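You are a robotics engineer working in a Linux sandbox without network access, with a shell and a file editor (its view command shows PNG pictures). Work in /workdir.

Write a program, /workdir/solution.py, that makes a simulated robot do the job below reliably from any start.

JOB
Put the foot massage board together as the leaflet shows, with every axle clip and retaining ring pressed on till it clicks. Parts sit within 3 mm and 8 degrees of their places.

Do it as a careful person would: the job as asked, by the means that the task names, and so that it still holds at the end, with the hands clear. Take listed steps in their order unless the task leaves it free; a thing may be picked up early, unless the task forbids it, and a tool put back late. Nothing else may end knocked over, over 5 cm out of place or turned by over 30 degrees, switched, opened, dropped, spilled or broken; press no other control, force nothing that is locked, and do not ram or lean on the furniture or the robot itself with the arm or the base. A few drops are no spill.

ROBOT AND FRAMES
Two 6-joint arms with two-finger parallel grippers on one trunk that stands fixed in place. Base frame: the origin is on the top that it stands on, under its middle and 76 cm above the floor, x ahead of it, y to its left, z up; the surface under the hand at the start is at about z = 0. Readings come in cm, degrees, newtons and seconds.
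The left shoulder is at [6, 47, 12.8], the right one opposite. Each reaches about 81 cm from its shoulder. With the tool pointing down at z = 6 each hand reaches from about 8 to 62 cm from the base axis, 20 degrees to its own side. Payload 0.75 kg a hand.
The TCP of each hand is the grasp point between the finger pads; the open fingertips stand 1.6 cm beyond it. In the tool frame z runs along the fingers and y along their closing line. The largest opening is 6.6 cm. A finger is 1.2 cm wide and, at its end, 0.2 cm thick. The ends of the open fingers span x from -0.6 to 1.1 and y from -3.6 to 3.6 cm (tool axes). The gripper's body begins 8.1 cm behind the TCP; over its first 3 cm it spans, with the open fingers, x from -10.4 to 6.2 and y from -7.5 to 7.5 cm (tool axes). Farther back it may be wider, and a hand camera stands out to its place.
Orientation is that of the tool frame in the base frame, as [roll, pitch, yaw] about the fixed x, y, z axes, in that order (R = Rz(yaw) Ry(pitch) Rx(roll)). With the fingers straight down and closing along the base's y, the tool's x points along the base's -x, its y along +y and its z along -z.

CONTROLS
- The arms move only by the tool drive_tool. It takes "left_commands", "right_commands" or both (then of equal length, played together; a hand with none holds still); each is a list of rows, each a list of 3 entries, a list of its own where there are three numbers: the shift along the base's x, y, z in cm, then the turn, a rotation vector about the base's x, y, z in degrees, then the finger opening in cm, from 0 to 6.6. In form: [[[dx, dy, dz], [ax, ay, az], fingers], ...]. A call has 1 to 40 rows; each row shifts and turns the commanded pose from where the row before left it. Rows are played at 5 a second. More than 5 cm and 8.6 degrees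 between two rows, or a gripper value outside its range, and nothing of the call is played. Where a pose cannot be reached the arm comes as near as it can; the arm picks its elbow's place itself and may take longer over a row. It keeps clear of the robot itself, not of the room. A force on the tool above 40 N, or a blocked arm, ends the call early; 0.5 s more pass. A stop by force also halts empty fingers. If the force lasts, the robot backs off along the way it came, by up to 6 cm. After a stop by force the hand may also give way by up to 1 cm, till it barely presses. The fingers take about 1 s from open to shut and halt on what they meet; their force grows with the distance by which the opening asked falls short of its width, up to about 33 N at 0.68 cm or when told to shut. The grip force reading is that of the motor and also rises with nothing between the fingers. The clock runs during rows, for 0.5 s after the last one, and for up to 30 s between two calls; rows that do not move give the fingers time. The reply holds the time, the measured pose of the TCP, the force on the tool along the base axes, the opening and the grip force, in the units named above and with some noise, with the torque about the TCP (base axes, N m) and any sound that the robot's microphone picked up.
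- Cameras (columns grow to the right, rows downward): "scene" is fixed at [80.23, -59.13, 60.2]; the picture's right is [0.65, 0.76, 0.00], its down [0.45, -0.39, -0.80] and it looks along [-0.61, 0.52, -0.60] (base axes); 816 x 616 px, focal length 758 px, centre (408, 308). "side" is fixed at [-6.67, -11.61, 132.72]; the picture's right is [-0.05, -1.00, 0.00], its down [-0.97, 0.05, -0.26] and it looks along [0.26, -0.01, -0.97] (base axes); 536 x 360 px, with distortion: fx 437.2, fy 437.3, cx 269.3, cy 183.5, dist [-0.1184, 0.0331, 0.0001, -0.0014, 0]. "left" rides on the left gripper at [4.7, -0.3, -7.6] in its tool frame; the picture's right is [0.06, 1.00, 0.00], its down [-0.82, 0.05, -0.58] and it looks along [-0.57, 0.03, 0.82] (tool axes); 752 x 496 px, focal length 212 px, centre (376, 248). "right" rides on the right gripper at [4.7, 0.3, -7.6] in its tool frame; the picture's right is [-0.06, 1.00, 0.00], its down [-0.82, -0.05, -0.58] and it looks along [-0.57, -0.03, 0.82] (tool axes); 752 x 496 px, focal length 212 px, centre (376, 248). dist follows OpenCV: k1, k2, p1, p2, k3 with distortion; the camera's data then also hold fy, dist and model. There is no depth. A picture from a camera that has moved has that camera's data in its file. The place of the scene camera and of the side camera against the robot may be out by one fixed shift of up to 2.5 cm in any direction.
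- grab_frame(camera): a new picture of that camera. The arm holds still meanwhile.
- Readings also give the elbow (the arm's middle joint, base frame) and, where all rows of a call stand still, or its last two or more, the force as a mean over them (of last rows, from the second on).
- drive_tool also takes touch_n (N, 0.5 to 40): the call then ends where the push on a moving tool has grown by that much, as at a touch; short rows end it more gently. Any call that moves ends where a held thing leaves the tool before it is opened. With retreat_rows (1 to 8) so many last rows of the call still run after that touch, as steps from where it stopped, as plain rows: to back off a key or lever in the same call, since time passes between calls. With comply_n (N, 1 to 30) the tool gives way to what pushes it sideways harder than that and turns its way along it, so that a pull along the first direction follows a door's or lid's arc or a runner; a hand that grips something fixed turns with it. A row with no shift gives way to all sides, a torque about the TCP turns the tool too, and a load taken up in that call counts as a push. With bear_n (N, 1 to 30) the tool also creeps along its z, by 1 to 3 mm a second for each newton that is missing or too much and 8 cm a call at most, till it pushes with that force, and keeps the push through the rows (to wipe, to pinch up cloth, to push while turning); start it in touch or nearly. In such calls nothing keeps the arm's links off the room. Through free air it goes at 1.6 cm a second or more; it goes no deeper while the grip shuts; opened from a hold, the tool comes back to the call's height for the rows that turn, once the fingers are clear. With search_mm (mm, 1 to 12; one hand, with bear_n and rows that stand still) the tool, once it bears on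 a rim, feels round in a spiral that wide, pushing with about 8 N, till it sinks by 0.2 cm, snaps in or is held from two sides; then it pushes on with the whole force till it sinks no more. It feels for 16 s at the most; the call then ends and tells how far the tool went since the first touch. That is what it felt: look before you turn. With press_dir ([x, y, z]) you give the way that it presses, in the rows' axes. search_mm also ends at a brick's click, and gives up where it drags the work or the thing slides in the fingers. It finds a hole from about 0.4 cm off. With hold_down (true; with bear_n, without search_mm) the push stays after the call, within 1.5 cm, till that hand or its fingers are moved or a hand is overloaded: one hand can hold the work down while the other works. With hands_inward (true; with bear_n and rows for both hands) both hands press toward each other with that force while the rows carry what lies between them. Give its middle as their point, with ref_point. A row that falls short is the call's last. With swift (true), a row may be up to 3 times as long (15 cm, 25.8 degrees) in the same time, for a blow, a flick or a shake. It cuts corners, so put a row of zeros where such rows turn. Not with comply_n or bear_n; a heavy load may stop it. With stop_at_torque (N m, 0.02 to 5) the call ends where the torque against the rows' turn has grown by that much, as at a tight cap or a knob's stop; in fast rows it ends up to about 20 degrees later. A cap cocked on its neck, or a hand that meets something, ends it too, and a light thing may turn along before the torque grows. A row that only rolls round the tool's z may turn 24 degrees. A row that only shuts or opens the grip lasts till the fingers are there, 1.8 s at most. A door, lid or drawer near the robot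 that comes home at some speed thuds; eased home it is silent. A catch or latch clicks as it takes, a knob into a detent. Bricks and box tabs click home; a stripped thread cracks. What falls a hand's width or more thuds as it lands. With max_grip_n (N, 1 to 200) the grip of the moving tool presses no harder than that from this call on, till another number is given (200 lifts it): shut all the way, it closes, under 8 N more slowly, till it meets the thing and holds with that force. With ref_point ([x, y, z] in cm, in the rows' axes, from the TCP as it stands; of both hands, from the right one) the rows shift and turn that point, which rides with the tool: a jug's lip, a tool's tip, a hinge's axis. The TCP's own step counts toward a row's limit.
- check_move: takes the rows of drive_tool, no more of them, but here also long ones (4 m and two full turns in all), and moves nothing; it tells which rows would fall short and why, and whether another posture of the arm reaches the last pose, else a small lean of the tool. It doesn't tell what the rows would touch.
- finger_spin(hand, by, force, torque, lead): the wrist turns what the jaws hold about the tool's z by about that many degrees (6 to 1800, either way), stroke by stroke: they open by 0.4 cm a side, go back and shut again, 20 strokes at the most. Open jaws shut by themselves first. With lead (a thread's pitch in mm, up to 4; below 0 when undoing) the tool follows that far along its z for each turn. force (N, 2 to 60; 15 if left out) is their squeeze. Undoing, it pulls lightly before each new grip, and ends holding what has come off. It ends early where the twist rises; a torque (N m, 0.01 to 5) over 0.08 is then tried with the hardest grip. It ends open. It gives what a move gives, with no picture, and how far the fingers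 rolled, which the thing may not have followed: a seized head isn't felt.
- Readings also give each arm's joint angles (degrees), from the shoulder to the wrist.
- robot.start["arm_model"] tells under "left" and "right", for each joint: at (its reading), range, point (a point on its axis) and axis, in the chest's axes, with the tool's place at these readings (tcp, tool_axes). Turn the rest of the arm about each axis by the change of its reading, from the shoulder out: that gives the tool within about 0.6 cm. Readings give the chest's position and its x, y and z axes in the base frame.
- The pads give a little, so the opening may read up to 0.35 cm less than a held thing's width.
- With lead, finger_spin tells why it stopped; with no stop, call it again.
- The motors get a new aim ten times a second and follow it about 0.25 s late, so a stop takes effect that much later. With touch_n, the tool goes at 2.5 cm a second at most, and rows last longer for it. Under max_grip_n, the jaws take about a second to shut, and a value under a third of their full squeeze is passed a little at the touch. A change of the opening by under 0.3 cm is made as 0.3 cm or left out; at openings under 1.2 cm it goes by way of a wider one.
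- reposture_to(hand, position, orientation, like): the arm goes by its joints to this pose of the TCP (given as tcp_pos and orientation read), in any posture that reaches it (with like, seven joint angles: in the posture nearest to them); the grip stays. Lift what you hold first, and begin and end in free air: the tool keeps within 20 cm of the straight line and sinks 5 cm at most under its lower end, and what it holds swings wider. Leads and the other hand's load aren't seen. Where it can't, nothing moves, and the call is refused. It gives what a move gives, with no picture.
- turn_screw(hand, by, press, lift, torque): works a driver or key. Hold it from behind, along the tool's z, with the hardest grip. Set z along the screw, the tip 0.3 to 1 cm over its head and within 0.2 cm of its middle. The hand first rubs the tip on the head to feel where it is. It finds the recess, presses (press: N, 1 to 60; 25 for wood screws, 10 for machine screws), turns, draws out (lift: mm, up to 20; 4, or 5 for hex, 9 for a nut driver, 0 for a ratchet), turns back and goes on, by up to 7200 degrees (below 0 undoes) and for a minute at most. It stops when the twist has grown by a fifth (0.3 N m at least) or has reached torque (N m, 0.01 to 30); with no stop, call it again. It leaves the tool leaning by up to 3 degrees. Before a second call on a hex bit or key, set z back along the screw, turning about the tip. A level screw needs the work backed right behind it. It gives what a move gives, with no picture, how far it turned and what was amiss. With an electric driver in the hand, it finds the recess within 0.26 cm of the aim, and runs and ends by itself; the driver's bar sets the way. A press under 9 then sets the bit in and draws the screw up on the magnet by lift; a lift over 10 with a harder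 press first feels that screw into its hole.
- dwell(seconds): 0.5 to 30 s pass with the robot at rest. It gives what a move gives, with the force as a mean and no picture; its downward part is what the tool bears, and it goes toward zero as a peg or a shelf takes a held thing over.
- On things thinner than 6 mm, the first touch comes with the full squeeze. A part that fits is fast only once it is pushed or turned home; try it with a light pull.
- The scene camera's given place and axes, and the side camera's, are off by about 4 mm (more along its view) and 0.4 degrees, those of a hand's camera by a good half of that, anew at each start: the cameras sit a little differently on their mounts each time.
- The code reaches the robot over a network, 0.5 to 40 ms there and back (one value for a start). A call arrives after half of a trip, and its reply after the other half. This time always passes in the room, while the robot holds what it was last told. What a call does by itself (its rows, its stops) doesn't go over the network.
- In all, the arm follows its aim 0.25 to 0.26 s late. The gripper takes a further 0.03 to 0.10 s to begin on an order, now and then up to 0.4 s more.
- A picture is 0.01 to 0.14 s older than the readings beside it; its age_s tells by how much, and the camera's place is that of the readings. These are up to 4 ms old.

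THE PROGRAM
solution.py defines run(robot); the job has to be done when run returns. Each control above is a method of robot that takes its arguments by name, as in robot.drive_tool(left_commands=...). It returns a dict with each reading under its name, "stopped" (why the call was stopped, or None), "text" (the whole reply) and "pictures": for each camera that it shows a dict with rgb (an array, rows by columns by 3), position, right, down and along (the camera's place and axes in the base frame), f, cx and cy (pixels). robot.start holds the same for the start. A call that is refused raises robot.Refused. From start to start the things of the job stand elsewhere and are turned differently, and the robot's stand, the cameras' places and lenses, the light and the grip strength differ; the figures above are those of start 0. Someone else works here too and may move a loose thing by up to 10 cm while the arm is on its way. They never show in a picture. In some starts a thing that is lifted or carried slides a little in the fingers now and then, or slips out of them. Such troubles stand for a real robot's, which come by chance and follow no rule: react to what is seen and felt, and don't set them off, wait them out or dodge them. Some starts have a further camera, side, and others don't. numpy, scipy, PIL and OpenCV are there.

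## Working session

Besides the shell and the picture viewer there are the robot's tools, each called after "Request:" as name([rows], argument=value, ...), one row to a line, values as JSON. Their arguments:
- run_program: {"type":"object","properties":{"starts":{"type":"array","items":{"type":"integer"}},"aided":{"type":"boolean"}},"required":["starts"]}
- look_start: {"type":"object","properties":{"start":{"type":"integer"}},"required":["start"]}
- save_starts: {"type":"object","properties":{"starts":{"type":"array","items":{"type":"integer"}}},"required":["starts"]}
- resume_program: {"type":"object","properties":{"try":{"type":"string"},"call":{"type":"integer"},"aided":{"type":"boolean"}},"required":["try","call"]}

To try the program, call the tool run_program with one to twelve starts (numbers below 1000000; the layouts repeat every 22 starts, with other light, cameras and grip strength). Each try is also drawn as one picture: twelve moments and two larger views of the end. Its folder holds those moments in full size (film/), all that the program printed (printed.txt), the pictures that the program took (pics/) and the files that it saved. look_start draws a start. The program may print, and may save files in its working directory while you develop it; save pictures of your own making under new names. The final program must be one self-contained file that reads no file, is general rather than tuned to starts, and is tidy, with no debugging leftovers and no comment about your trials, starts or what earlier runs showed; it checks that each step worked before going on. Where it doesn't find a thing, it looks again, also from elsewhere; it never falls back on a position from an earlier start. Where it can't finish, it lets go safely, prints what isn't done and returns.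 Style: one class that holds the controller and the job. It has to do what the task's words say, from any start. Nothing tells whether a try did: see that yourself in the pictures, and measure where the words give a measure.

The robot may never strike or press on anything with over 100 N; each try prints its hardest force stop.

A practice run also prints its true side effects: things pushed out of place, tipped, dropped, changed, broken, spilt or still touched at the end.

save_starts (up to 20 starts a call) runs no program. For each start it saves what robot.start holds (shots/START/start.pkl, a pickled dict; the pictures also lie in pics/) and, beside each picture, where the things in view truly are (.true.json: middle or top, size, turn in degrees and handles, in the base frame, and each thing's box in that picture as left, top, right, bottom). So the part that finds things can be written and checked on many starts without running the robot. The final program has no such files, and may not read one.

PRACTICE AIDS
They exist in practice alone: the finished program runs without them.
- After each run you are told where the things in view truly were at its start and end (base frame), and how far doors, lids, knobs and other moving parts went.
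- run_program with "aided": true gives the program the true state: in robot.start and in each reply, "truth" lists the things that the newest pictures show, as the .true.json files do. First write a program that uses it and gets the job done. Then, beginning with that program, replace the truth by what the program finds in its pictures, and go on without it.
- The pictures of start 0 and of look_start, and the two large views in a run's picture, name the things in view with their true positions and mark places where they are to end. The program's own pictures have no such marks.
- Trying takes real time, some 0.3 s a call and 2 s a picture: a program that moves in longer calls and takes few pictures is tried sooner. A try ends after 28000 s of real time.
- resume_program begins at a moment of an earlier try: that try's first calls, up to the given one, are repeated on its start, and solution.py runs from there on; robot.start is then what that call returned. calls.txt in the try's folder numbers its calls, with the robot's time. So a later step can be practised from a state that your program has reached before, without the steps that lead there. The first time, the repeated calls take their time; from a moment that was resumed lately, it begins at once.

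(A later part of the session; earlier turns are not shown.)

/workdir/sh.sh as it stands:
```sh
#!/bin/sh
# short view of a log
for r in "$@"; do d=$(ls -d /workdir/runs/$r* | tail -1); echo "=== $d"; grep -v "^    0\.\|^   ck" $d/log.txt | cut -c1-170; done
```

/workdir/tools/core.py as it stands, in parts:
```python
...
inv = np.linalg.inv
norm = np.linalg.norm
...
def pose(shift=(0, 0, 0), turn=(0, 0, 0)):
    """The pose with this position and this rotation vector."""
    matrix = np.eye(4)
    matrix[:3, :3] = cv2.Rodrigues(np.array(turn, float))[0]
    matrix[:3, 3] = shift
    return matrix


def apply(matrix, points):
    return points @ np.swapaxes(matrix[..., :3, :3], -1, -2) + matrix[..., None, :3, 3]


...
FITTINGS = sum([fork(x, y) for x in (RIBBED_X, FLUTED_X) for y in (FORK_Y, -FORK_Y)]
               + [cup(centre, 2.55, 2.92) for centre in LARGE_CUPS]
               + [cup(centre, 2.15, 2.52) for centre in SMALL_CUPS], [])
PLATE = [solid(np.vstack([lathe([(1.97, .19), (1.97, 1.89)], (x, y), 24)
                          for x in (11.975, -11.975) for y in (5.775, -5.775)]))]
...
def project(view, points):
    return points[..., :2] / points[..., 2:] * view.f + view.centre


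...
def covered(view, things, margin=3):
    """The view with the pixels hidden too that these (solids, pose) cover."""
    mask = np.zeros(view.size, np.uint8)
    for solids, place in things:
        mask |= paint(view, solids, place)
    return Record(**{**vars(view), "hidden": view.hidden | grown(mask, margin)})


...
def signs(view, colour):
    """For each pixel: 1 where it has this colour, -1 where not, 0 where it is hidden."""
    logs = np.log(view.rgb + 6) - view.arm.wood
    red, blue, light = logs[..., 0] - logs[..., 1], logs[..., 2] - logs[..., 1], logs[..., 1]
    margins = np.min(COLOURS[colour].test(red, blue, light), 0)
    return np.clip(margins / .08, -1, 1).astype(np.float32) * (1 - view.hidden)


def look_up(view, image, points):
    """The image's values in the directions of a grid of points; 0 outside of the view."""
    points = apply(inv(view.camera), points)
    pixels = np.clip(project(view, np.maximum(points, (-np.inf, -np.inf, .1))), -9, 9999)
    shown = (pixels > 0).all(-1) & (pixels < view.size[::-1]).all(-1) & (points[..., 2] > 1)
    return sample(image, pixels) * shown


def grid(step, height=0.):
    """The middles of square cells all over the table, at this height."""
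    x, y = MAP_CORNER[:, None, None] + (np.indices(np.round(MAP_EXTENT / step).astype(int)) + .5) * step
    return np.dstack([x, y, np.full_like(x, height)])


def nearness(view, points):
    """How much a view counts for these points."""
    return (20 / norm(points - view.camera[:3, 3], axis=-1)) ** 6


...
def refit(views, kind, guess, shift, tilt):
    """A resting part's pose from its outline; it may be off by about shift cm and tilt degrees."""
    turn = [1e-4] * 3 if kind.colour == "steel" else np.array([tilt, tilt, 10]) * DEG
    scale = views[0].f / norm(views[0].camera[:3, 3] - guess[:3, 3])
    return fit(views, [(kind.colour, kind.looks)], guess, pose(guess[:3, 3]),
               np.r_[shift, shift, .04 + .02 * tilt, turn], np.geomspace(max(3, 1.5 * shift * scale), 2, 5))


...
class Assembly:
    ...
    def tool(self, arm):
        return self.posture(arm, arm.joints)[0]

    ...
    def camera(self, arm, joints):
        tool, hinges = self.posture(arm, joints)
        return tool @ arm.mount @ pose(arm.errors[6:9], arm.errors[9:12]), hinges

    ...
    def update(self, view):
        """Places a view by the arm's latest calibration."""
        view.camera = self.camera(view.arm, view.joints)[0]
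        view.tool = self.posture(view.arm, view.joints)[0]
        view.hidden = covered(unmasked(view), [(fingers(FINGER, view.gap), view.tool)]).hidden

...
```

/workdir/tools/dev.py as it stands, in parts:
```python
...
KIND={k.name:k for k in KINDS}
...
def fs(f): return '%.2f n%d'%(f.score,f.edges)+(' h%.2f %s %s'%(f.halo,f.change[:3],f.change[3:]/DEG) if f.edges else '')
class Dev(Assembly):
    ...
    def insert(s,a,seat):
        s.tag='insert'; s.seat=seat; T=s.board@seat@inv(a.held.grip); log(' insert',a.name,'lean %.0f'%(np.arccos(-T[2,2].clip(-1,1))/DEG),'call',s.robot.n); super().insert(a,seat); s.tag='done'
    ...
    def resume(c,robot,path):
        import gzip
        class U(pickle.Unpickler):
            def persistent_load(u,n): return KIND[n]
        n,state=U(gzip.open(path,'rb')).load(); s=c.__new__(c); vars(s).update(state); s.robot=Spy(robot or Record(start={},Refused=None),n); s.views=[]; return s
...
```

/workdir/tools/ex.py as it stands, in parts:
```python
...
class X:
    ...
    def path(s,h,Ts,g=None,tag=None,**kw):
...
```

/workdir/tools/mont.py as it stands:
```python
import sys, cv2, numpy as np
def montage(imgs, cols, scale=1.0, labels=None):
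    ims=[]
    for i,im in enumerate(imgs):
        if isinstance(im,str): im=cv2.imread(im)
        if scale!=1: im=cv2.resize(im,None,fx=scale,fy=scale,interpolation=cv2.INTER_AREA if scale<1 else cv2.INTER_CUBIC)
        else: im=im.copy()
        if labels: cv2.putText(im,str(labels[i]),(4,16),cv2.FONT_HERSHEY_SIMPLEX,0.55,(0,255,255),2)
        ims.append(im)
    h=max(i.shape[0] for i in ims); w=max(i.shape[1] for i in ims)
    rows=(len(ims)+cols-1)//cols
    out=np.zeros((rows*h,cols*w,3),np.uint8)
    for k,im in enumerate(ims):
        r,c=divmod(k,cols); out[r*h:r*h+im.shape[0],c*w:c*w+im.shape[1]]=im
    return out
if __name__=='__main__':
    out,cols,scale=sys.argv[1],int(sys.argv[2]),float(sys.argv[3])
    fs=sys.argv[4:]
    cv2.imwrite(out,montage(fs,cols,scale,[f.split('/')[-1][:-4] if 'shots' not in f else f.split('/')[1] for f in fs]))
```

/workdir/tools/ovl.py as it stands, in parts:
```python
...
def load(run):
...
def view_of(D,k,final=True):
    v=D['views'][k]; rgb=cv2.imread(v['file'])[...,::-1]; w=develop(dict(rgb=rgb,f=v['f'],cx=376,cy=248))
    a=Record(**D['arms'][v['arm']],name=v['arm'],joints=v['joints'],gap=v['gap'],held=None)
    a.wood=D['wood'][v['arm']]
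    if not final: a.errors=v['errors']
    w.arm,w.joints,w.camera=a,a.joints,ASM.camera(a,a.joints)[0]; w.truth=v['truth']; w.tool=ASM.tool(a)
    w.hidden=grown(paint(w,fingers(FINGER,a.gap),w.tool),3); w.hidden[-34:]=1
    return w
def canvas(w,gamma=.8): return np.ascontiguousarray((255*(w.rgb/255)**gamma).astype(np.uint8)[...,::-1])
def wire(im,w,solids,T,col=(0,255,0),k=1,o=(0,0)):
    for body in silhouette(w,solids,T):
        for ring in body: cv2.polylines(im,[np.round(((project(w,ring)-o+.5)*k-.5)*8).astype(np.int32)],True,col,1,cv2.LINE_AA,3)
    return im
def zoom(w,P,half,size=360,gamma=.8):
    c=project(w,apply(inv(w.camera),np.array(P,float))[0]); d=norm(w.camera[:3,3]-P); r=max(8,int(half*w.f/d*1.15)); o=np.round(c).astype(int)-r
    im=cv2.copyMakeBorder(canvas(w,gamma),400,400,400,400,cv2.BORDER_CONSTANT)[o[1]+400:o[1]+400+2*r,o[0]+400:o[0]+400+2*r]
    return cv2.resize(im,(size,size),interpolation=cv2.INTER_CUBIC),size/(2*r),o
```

```bash
cd /workdir && cat /tmp/m.py; python /tmp/m.py 024_start112:0 024_start112:1 024_start128:0 024_start115:0
```

```text
import sys; sys.path.insert(0,'/workdir/tools')
from ovl import *
ims=[]
for spec in sys.argv[1:]:
    run,i=spec.split(':'); D=load(run); g=D['grounds'][int(i)].astype(np.float32)
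    im=cv2.applyColorMap(np.uint8(np.clip(np.sqrt(g/18),0,1)*255),cv2.COLORMAP_JET); im[g<.05]=40
    for v in D['views'][::-1]:
        if len(v['loose'])>=13:
            for n,P in v['loose']: r,c=cells(P[:3,3]); cv2.circle(im,(int(c),int(r)),9,(255,255,255),1)
            break
    ims.append(im[::-1,::-1][60:])
cv2.imwrite('/workdir/view/a.png',np.vstack([np.hstack(ims[i:i+2]) for i in range(0,len(ims)-1,2)]))
```

View /workdir/view/a.png

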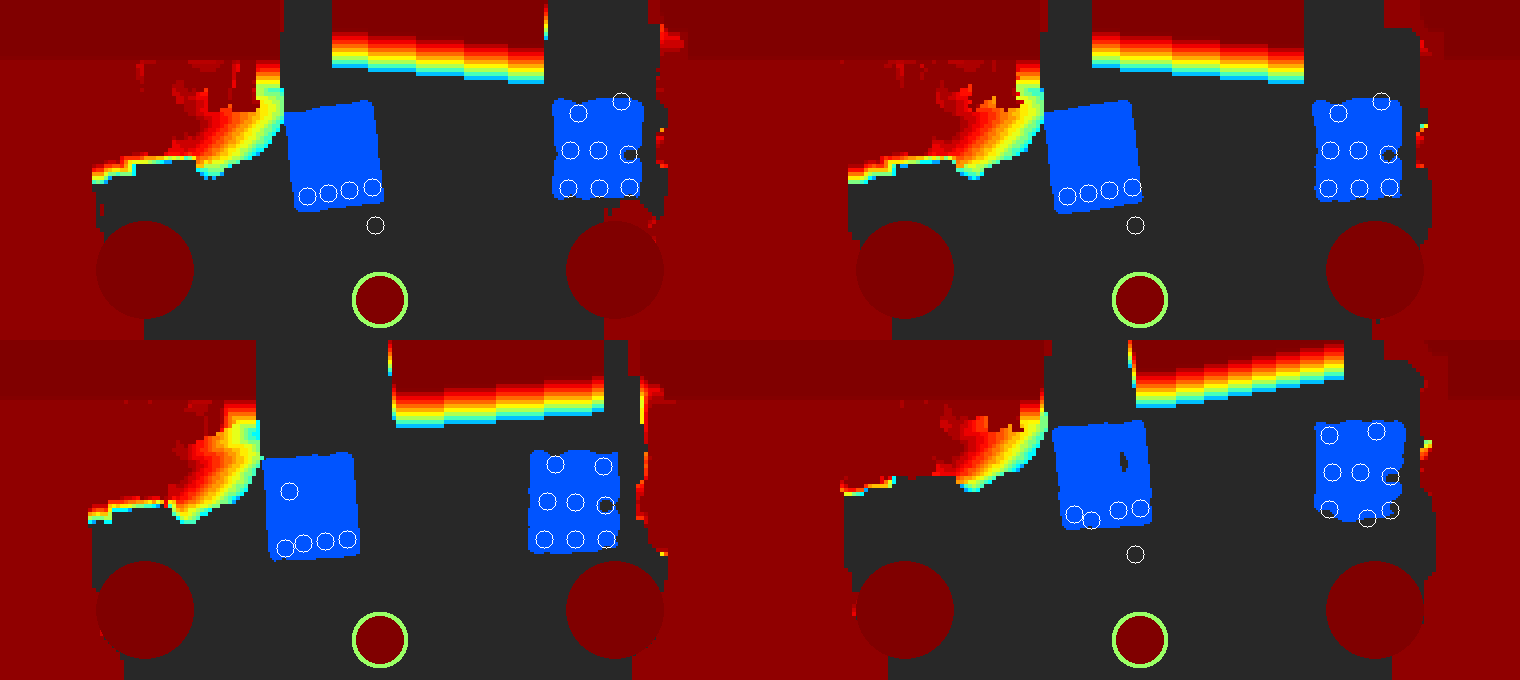

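```bash
cd /workdir && cat > /tmp/f.py <<'E'
import sys; sys.path.insert(0,'/workdir/tools')
from ovl import *
import dev; dev.log=lambda *a:None
def setup(run):
    D=load(run); s=Dev.resume(None,f'/workdir/runs/{run}/ck_0_0.pkl')
    V=[view_of(D,k,True) for k,v in enumerate(D['views']) if v['tag'] in('sweep','study') and v['n']<s.robot.n+1]
    for v in V: v.gap=v.arm.gap; v.arm=s.arms[v.arm.name=='right']; s.update(v)
    return s,V
def foot(s,views):
    known=[(p.kind.solids,p.pose) for p in s.loose]+[(FITTINGS+PLATE,s.board)]; clear=[]
    for view in views:
        masked, wood = covered(view, known, 4).hidden, signs(view, "wood") > 0
        free = np.uint8((cv2.blur(np.float32(wood), (3, 3)) > .5) | (masked > view.hidden))
        clear.append(np.float32(cv2.erode(free, np.ones((3, 3)))))
    def filled(height):
        points = grid(.8, height)
        return sum(look_up(view, image, points) * (nearness(view, points) > .004) for view, image in zip(views, clear)) < .9
    return filled,clear
if __name__=='__main__':
    s,V=setup('024_start112'); filled,clear=foot(s,V)
    im=np.hstack([np.uint8(filled(h))[::-1,::-1][20:,120:]*255 for h in(.5,1,2,3,5,8,12)]); im=cv2.cvtColor(cv2.resize(im,None,fx=3,fy=3,interpolation=cv2.INTER_NEAREST),cv2.COLOR_GRAY2BGR)
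    P=np.array([18.5,-50,0]); ks=sorted(range(len(V)),key=lambda k:norm(V[k].camera[:3,3]-P))[:4]; row=[]
    for k in ks:
        c=canvas(V[k]); c[(clear[k]==0)&(np.indices(c.shape[:2]).sum(0)%3==0)]=(255,0,255); cv2.circle(c,tuple(project(V[k],apply(inv(V[k].camera),P)[0]).astype(int)),4,(0,255,0),1); row.append(c)
    out=np.vstack([np.hstack(row[:2]),np.hstack(row[2:])]); pad=np.zeros((im.shape[0],out.shape[1],3),np.uint8); pad[:,:im.shape[1]]=im[:,:out.shape[1]]
    cv2.imwrite('/workdir/view/a.png',np.vstack([pad,out]))
E
python /tmp/f.py
```

```text
(no output)
```

View /workdir/view/a.png

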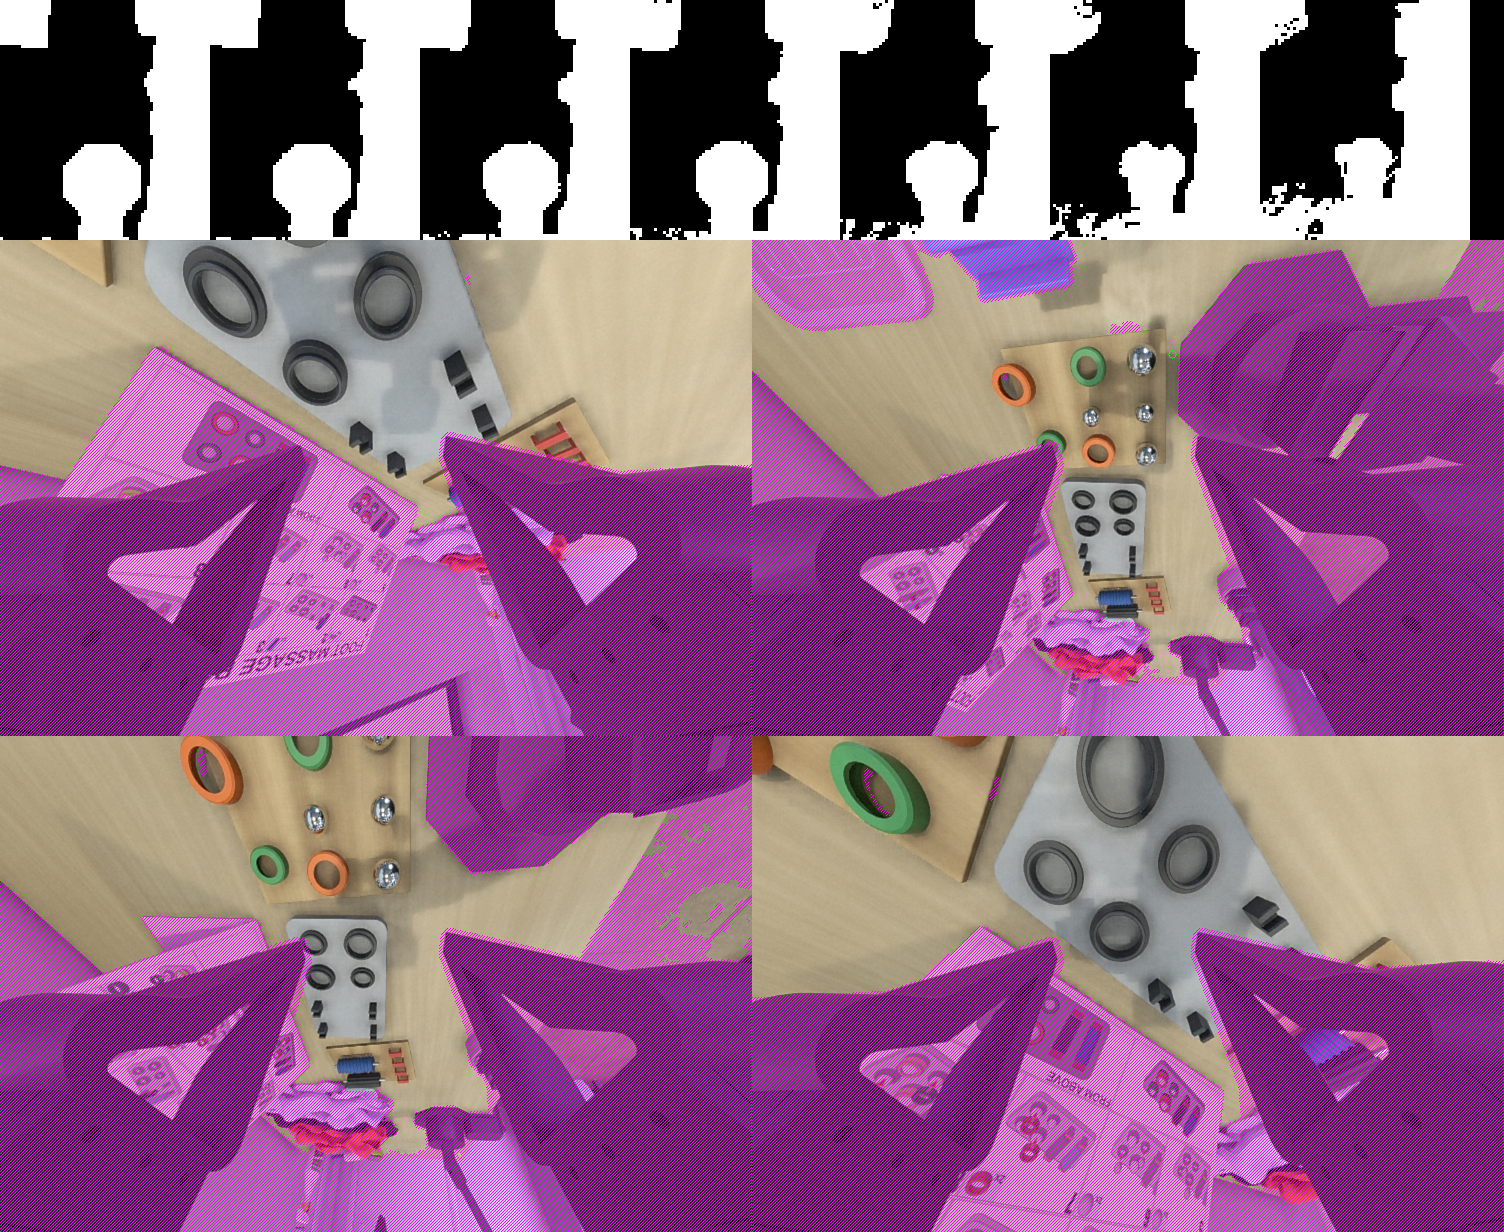

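```bash
cd /workdir
python - <<'E'
import pickle,numpy as np
np.set_printoptions(suppress=True,precision=2,linewidth=200)
R=pickle.load(open('/tmp/R.pkl','rb'))
a=R[0,0,'red']; d=a[:,1]-a[:,0]; print(a[d>.07])
for k in ((8,.2,'red'),(15,.3,'red'),(30,.3,'red')):
    a=R[k]; d=a[:,1]-a[:,0]; print(k,[(t,(d>t).mean().round(2)) for t in(.08,.1,.12,.15)],np.percentile(a[:,1],(5,25,50)))
E
./sh.sh 024_start115 | grep -B8 -A8 "SETBACK"; ./sh.sh 024_start126 | grep -B4 -A6 "SETBACK"; ./sh.sh 024_start123 | grep -B8 -A8 "SETBACK"; awk '($1>=138 && $1<=148)' runs/024_start126/trace.txt | cut -c1-210 | sed 's/q \[[^]]*\]//'
```

```text
[[ 0.59  0.8   0.03  0.11  0.41  3.69  0.22]
 [ 0.69  0.85  0.05  0.11  0.5   6.08  0.06]
 [ 0.79  0.86 -0.11 -0.2   0.74 10.24  0.08]
 [ 0.76  0.85  0.09  0.14  0.27  3.7  -0.02]
 [ 0.75  0.83  0.03  0.09  0.41  5.25  0.02]
 [ 0.75  0.83  0.18  0.23  0.38  9.33 -0.02]
 [ 0.7   0.79  0.2   0.17  0.28  5.91 -0.03]
 [ 0.75  0.87 -0.04 -0.03  2.88  0.58  0.09]
 [ 0.77  0.87  0.16  0.14  0.44  1.48  0.21]
 [ 0.76  0.86  0.07  0.1   0.45  5.82 -0.01]
 [ 0.75  0.83 -0.02 -0.03  0.62  1.02  0.06]]
(8, 0.2, 'red') [(0.08, np.float64(0.73)), (0.1, np.float64(0.58)), (0.12, np.float64(0.47)), (0.15, np.float64(0.32))] [0.79 0.86 0.89]
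(15, 0.3, 'red') [(0.08, np.float64(0.9)), (0.1, np.float64(0.88)), (0.12, np.float64(0.84)), (0.15, np.float64(0.73))] [0.78 0.86 0.89]
(30, 0.3, 'red') [(0.08, np.float64(0.96)), (0.1, np.float64(0.96)), (0.12, np.float64(0.95)), (0.15, np.float64(0.92))] [0.75 0.85 0.89]
## large retaining ring 1 t=650
 pick right [ 33.58 -38.42   1.67] cost 0.18 lean 7 w5.1 call 458
  lower left 0.01 side [0.3 0.4 0.6 0.1 0.5 1.2] push [1 5 6 6 6 5]
  v91 held 0.94 n272 h-0.19 [ 0.08  0.   -0.15] [ 0.04 -0.09  1.26] far 0.97 gap 4.98 
 insert right lean 0 call 477
  v92 held 0.89 n197 h-0.22 [ 0.02 -0.   -0.01] [0.06 0.08 0.89] far 0.92 gap 4.98 TRUE [ 0.04 -0.05  3.63] yaw 60 tilt 1 ERR orange [ 0.02  0.06 -0.08]
  v93 held 0.91 n216 h-0.23 [ 0.02  0.   -0.  ] [ 0.33 -0.78 -0.51] far 0.90 gap 4.98 TRUE [ 0.04 -0.05  1.63] yaw 61 tilt 1 ERR orange [ 0.01  0.1  -0.11]
  lower left 0.62 side [0.8] push [16]
 !! SETBACK the large retaining ring did not go down into its seat call 486
 insert right lean 1 call 488
  v94 held 0.91 n198 h-0.28 [-0.01 -0.   -0.05] [-0.06  0.28 -0.55] far 0.92 gap 4.98 TRUE [ 0.04 -0.05  3.83] yaw 45 tilt 0 ERR orange [ 0.04  0.1  -0.07]
  v95 held 0.91 n215 h-0.19 [ 0.01 -0.    0.01] [ 0.33 -1.22  0.6 ] far 0.91 gap 4.98 TRUE [ 0.14 -0.14  1.43] yaw 45 tilt 0 ERR orange [ 0.06  0.1  -0.03]
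  lower left 0.12 side [0.1 0.4 0.6] push [ 5 12 16]
   [call 503] heard: snap
  press [18 22  3] moved [-0.03 -0.04 -0.1 ] F [ 3.8  3.  21.8]
## small retaining ring 0 t=706
 pick right [ 40.92 -37.82   1.78] cost 0.03 lean 0 w4.3 call 507
  v39 seated True 0.85 n179 h0.34 [-0.02 -0.06 -0.04] [ 0.42 -0.11  0.38] TRUE [-0.01 -0.04  0.  ] yaw 0 tilt 90
## axle clip 0 t=233
 pick left [24.71 28.63  1.76] cost 1.58 lean 1 w3.1 call 139
  lower left 1.36 side [0.7 0.9 1.1] push [ 5  6 21]
 !! SETBACK the fingers did not get down round the axle clip call 147
stock 12 missing 0 call 186 sightings 56 epochs 1
 pick left [26.28 20.02  1.75] cost 1.92 lean 0 w3.1 call 186
  lower left 0.06 side [1.3 0.2 0.3 0.4 0.4 0.1] push [6 5 5 5 6 6]
  v60 held 0.77 n123 h-0.55 [ 0.11  0.04 -0.2 ] [-0.11  0.13  0.49] far 0.77 gap 2.97 
 insert left lean 0 call 200
  v61 held 0.96 n150 h-0.24 [-0.03  0.01  0.05] [ 0.15 -2.33 -0.11] far 0.96 gap 2.97 TRUE [0.05 0.72 3.93] yaw 0 tilt 0 ERR red [-0.1  -0.04 -0.05]
## large retaining ring 1 t=600
 pick right [ 39.45 -36.06   1.81] cost 0.07 lean 0 w5.1 call 422
  v84 board True 1.00 n108  epochs 3 dmisfit 13.2 [ 27.11 -11.14  15.62]
  lower left -0.10 side [1.5 1.1 0.7 0.7 0.3 0.5] push [5 5 5 5 5 6]
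  v85 held 0.95 n298 h-0.13 [ 0.09 -0.02 -0.11] [-1.24  0.22  0.35] far 0.94 gap 4.95 
 insert right lean 1 call 437
  v86 board False 0.55 n209  epochs 3 dmisfit 0.0 
  v87 board True 1.00 n174  epochs 3 dmisfit 9.6 
 !! SETBACK the board is not where it was call 441
 insert right lean 1 call 443
  v88 held 0.93 n259 h-0.16 [ 0.02 -0.   -0.04] [ 0.01  0.55 -0.4 ] far 0.94 gap 4.95 TRUE [-0.07 -0.14  3.63] yaw -45 tilt 1 ERR orange [-0.   -0.06 -0.05]
  v89 held 0.93 n245 h-0.17 [ 0. -0. -0.] [ 0.04  0.16 -0.29] far 0.94 gap 4.95 TRUE [ 0.06 -0.07  1.43] yaw -45 tilt 1 ERR orange [ 0.02 -0.01 -0.01]
  lower left 0.16 side [0.3 0.7 0.6 0.7] push [ 9 10 11 18]
   [call 456] heard: snap
  press [18 16  9] moved [-0.07 -0.04 -0.09] F [ 2.   3.3 15.8]
## small retaining ring 0 t=648
 pick right [ 40.6  -29.86   1.74] cost 0.06 lean 0 w4.3 call 460
138 l rows 4 sum [ 0.14  0.14 -1.39] [1.27 0.25 0.24] 6.6 pos [25.56, -5.49, 9.35] F [-2.0, 5.7, -2.9]  gap 6.61
140 l rows 3 sum [-0.05 -0.04  0.19] [-0.2   0.02 -0.1 ] 6.6 pos [25.56, -5.5, 9.38] F [-1.0, 4.1, -2.6]  gap 6.61
141 l rows 21 sum [-0.75 34.31 -2.38] [-0.8  12.3  13.25] 6.6 pos [24.71, 28.55, 8.87] F [-0.9, -1.2, 5.7]  gap 6.61
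143 l rows 5 sum [ 0.1   0.35 -3.7 ] [1.83 0.71 0.14] 4.0 pos [24.96, 28.97, 5.25] F [0.6, -0.6, 5.9]  gap 3.99
144 l rows 2 sum [-0.2  -0.15 -0.1 ] [ 0.16  0.16 -0.54] 4.0 pos [24.82, 28.89, 5.07] F [1.1, 0.6, 6.1]  gap 3.99
145 l rows 2 sum [-0.07 -0.07 -0.5 ] [-0.15 -0.12 -0.23] 4.0 pos [24.74, 28.75, 4.67] F [0.7, -0.4, 5.4]  gap 3.99
146 l rows 2 sum [ 0.1   0.16 -0.4 ] [-0.01  0.02  0.39] 4.0 pos [24.81, 28.88, 4.19] F [0.2, -1.6, 5.6]  gap 3.99
147 l rows 2 sum [-0.15 -0.16 -0.4 ] [-0.01  0.01 -0.49] 4.0 pos [24.86, 28.84, 4.13] F [1.7, 2.6, 20.8]  gap 3.95
148 l rows 3 sum [ 0.27 -0.15  0.53] [-0.6  -0.68  0.28] 4.9 pos [24.78, 28.65, 4.13] F [-1.2, -1.7, 8.5]  gap 4.87
```

```bash
cd /workdir && cat > /tmp/p.py <<'E'
import sys; sys.path.insert(0,'/workdir/tools')
from ovl import *
ims=[]
for spec in sys.argv[1:]:
    run,k=spec.split(':'); k=int(k); D=load(run); w=view_of(D,k,False); v=D['views'][k]
    tip=apply(w.tool,np.array([0,0,6.]))[0]; n,P=min(v['loose'],key=lambda p:norm(p[1][:3,3]-tip)); kind=KIND[n]
    f=refit([w],kind,P,.6,kind.tips); print(spec,n,P[:3,3],fs(f),[(t['centre'],t['yaw'],t['tilt']) for t in v['truth'] or [] if t['name']==n])
    im,s,o=zoom(w,P[:3,3],5,600)
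    for m,Q in v['loose']: wire(im,w,KIND[m].solids,Q,(255,255,0),s,o)
    wire(im,w,kind.solids,f.pose,(0,255,0),s,o); ims.append(im)
cv2.imwrite('/workdir/view/a.png',np.hstack(ims))
E
python /tmp/p.py 024_start126:40 024_start119:204; grep "    0\..*\(clip\|small ret\)" runs/024_start126/log.txt | head -6;  grep "    0\..*small ret" runs/024_start119/log.txt | tail -1; ./sh.sh 024_start119 | tail -22
```

```text
024_start126:40 axle clip [24.71 28.63  1.76] 0.99 n101 h-0.37 [-0.08  0.17 -0.05] [0.56 0.31 0.27] [([24.5, 28.7, 1.8], 11.0, 0), ([24.5, 25.1, 1.6], -85.0, 90), ([26.1, 20.1, 1.8], 11.0, 0), ([26.9, 15.8, 1.8], 11.0, 0)]
024_start119:204 small retaining ring [ 20.19 -21.82   3.41] 0.62 n97 h1.29 [-0.29  0.34 -0.96] [2.25 8.72 2.79] [([24.9, -13.0, 3.4], -172.0, 0), ([20.6, -21.9, 3.6], -82.0, 0)]
    0.78 axle clip [24.71 28.63  1.76] up [ 0.   -0.01  1.  ]
    0.78 axle clip [26.32 20.02  1.8 ] up [ 0.02 -0.    1.  ]
    0.77 axle clip [27.13 15.71  1.77] up [0.01 0.01 1.  ]
    0.73 small retaining ring [ 32.36 -34.87   1.72] up [0.01 0.01 1.  ]
    0.72 small retaining ring [ 42.64 -26.74   1.75] up [-0.01  0.02  1.  ]
    0.57 axle clip [24.65 24.96  1.59] up [ 0.    1.   -0.01]
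    0.47 small retaining ring [ 20.19 -21.82   3.41] up [0.17 0.01 0.99]
  v183 held 0.68 n140 h-0.39 [-0.03 -0.    0.06] [ 0.33 -0.35  0.68] far 0.65 gap 4.16 TRUE [-0.   -0.07  3.63] yaw 62 tilt 0 ERR green [ 0.09  0.06 -0.16]
  v184 held 0.68 n139 h-0.26 [ 0.02  0.   -0.01] [ 0.   -0.71  0.89] far 0.65 gap 4.16 TRUE [0.05 0.12 1.73] yaw 63 tilt 1 ERR green [ 0.11 -0.07 -0.05]
  lower left 0.58 side [0.7] push [14]
  press [12 12 16 20 25 22 28  7] moved [ 0.06 -0.01 -0.36] F [ 2.4  4.7 28.2]
  v185 seated False 0.70 n114 h1.09 [ 0.19  0.17 -0.53] [-2.19  0.32 -0.98] TRUE [0.02 0.03 0.23] yaw 82 tilt 0
 !! SETBACK the small retaining ring does not sit in its seat call 859
stock 1 missing 0 call 899 sightings 163 epochs 2
 pick right [ 20.19 -21.82   3.41] cost 2.12 lean 6 w4.3 call 899
  lower left 0.47 side [0.5 1.2 0.6 0.4 0.1 0.1] push [ 5  5  5  6 10 25]
  v205 held 0.32 n55 h0.17 [ 0.34 -0.06 -0.51] [-0.03  7.78  0.21] far 0.54 gap 4.26 
 insert right lean 9 call 912
  v206 board True 0.69 n179  epochs 3 dmisfit 2.1 [  28.25  -16.19 -164.05]
  v206 held 0.86 n178 h-0.30 [0.02 0.05 0.05] [ 0.76 -3.36 -1.02] far 0.87 gap 4.19 TRUE [-1.21 -0.66  4.53] yaw -64 tilt 4 ERR green [ 0.03 -0.04 -0.02]
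  v207 held 0.73 n158 h-0.16 [ 0.05 -0.   -0.03] [-0.1  -1.2   0.68] far 0.72 gap 4.19 TRUE [0.02 0.03 1.63] yaw -64 tilt 1 ERR green [-0.05  0.02 -0.05]
  lower left 0.40 side [0.4 0.7] push [10 20]
  press [16 13 17 19 22 22 25 26 27 24 28  7] moved [-0.01 -0.05 -0.41] F [ 0.5  4.8 28.3]
  v208 seated True 0.55 n102 h0.48 [-0.22 -0.01 -0.18] [-0.25 -3.55 -0.06] TRUE [0.02 0.03 0.23] yaw -63 tilt 0
 press_home call 935
  lower left 0.17 side [1.5 0.2 0.4 0.5] push [ 5  5 11 20]
   [call 945] heard: snap
  press [20  6] moved [-0.03 -0.04 -0.11] F [ 1.4  0.1 20.3]
END calls 949 mounted 14 cpu 78
```

View /workdir/view/a.png

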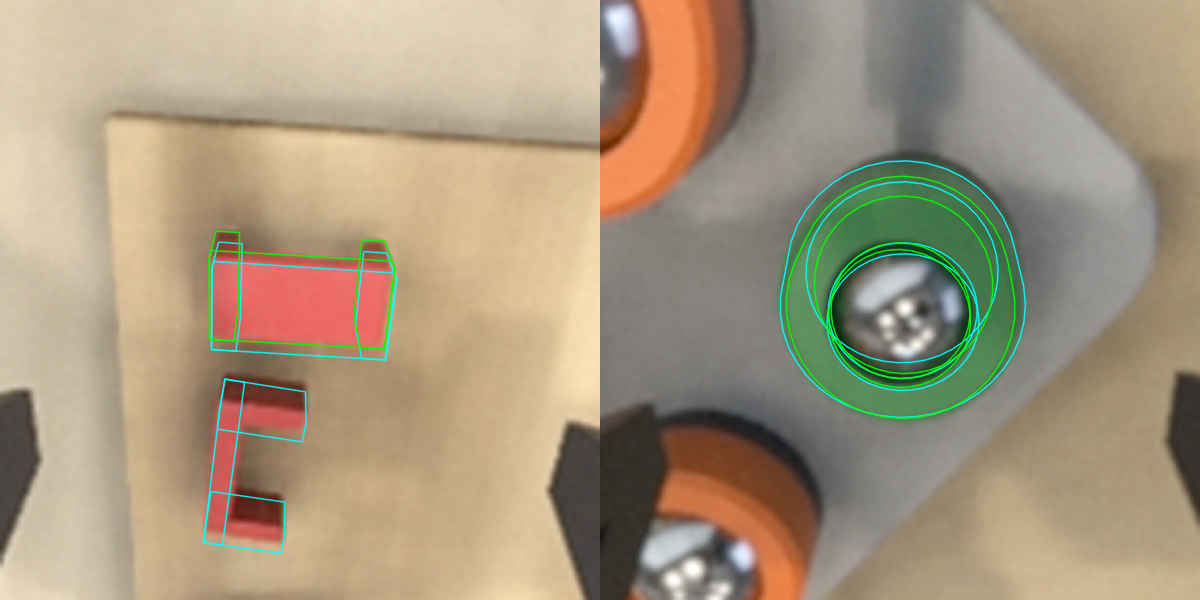

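```bash
cd /workdir && python - <<'E'
import sys; sys.path.insert(0,'tools')
from ovl import *
D=load('024_start126'); last=None
for k,v in enumerate(D['views'][:100]):
    c=sorted((tuple(t['centre']),t['yaw'],t['tilt']) for t in v['truth'] if 'clip' in t['name'] and t['centre'][1]>22)
    if c and c!=last: print(k,v['n'],v['tag'],c); last=c
v=D['views'][40]; print(v['errors'][:6]/DEG,v['errors'][6:9],v['tool'].round(2))
E
./sh.sh 024_start126 | grep -A3 "pick left \[24\." | head -20; grep "errors\|mount" runs/024_start126/log.txt
```

```text
0 3 sweep [((24.5, 25.0, 1.6), -85.0, 90), ((24.5, 28.6, 1.8), 10.0, 0)]
31 79 pick [((24.5, 25.0, 1.6), -85.0, 90), ((24.5, 28.7, 1.8), 10.0, 0)]
36 115 pick [((24.5, 25.1, 1.6), -85.0, 90), ((24.5, 28.7, 1.8), 11.0, 0)]
41 151 sweep [((24.5, 25.0, 1.6), -85.0, 90), ((27.8, 28.5, 1.8), 11.0, 0)]
65 234 pick [((24.5, 25.0, 1.6), -85.0, 90), ((27.7, 28.5, 6.6), 11.0, 1)]
66 236 insert [((24.5, 25.0, 1.6), -85.0, 90)]
75 308 pick [((24.2, 25.2, 6.6), -85.0, 90)]
[ 0.26 -0.92  0.53 -1.13 -1.03 -2.99] [-0.09 -0.07 -0.33] [[-0.19  0.98  0.01 24.61]
 [ 0.98  0.19 -0.03 28.35]
 [-0.03  0.01 -1.    8.82]
 [ 0.    0.    0.    1.  ]]
 pick left [24.71 28.63  1.76] cost 1.58 lean 1 w3.1 call 139
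  lower left 1.36 side [0.7 0.9 1.1] push [ 5  6 21]
 !! SETBACK the fingers did not get down round the axle clip call 147
stock 12 missing 0 call 186 sightings 56 epochs 1
--
 pick left [24.65 25.01  1.63] cost 12.91 lean 1 w3.1 call 294
  v74 board True 0.99 n91 h epochs 1 dmisfit 10.5 
  lower left -0.01 side [0.9 0.3 0.7 0.5 1.5 0.1] push [5 5 4 5 5 5]
  v75 held 0.83 n132 h-0.43 [ 0.1   0.01 -0.14] [0.68 0.07 0.27] far 0.83 gap 2.97 
mount left 0.93 n1290 h-0.02 [0.09 0.05 0.29] [-0.06  0.12  0.16]
mount right 0.93 n1323 h-0.01 [ 0.13 -0.03  0.32] [-0.13  0.06 -0.28]
errors left [ 0.17 -0.75  0.33 -1.11 -0.88 -2.99] [-0.09 -0.06 -0.33] [ 0.07  0.01 -0.04  0.36  0.23]
errors right [-0.6  -0.15  0.2   1.44 -0.24  0.71] [-0.13  0.   -0.32] [ 0.17 -0.05 -0.01 -0.13 -0.02]
END calls 587 mounted 14 cpu 41
```

```bash
cd /workdir && cat > /tmp/s.py <<'E'
import sys; sys.path.insert(0,'/workdir/tools')
from ovl import *
import os
from collections import defaultdict
S=defaultdict(list)
for d in sorted(glob.glob('/workdir/runs/02[34]_*')):
  run=os.path.basename(d); D=load(run)
  for k,v in enumerate(D['views']):
    if v['tag'] not in('insert','done','home') or len(v['mounted'])<3: continue
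    w=view_of(D,k,False); held=[(KIND[v['held'][0]].solids,w.tool@v['held'][1])] if v['held'] else []
    things=[(KIND[n].solids,v['board']@KIND[n].seats[i]) for n,i in v['mounted']]; w=covered(w,held); f=None
    for n,i in v['mounted']:
        kind=KIND[n]; P=v['board']@kind.seats[i]
        if not kind.clicks: continue
        c=apply(inv(w.camera),P[:3,3])[0]
        if c[2]<5 or norm(c)>17 or abs(c[0]/c[2])>.8 or not -1<c[1]/c[2]<.1: continue
        f=f or fit([covered(w,things)],BOARD,v['board'],w.camera,[.3]*3+[.6*DEG]*3,(6,4,2,2),3.)
        if f.score<.62: continue
        P=f.pose@kind.seats[i]; a=refit([w],kind,P,.2,3.)
        b=fit([w],[(kind.colour,kind.looks)],P,P,(.2,.2,.003,DEG,DEG,3*DEG),(7,5,3,2,2))
        if a.edges>40 and b.edges>40: S[kind.colour].append([a.score,norm(a.change[:3]),b.score,norm(b.change[:2]),norm(b.change[3:5])/DEG])
for c,a in S.items(): print(c,len(a)); print(np.percentile(a,(2,50,90,98,100),axis=0))
E
python /tmp/s.py
```

```text
red 133
[[0.5  0.03 0.49 0.03 0.15]
 [0.88 0.1  0.85 0.07 0.84]
 [0.95 0.2  0.94 0.11 1.69]
 [0.98 0.26 0.97 0.2  2.54]
 [1.   0.26 0.98 0.25 2.89]]
orange 80
[[0.58 0.04 0.52 0.04 0.44]
 [0.76 0.1  0.75 0.08 1.18]
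 [0.88 0.32 0.89 0.12 3.33]
 [0.95 0.53 0.93 0.15 4.88]
 [0.96 0.6  0.97 0.17 5.34]]
green 2
[[0.64 0.06 0.63 0.07 1.1 ]
 [0.65 0.08 0.65 0.1  1.5 ]
 [0.66 0.11 0.66 0.13 1.84]
 [0.66 0.11 0.66 0.14 1.91]
 [0.66 0.11 0.66 0.14 1.92]]
```

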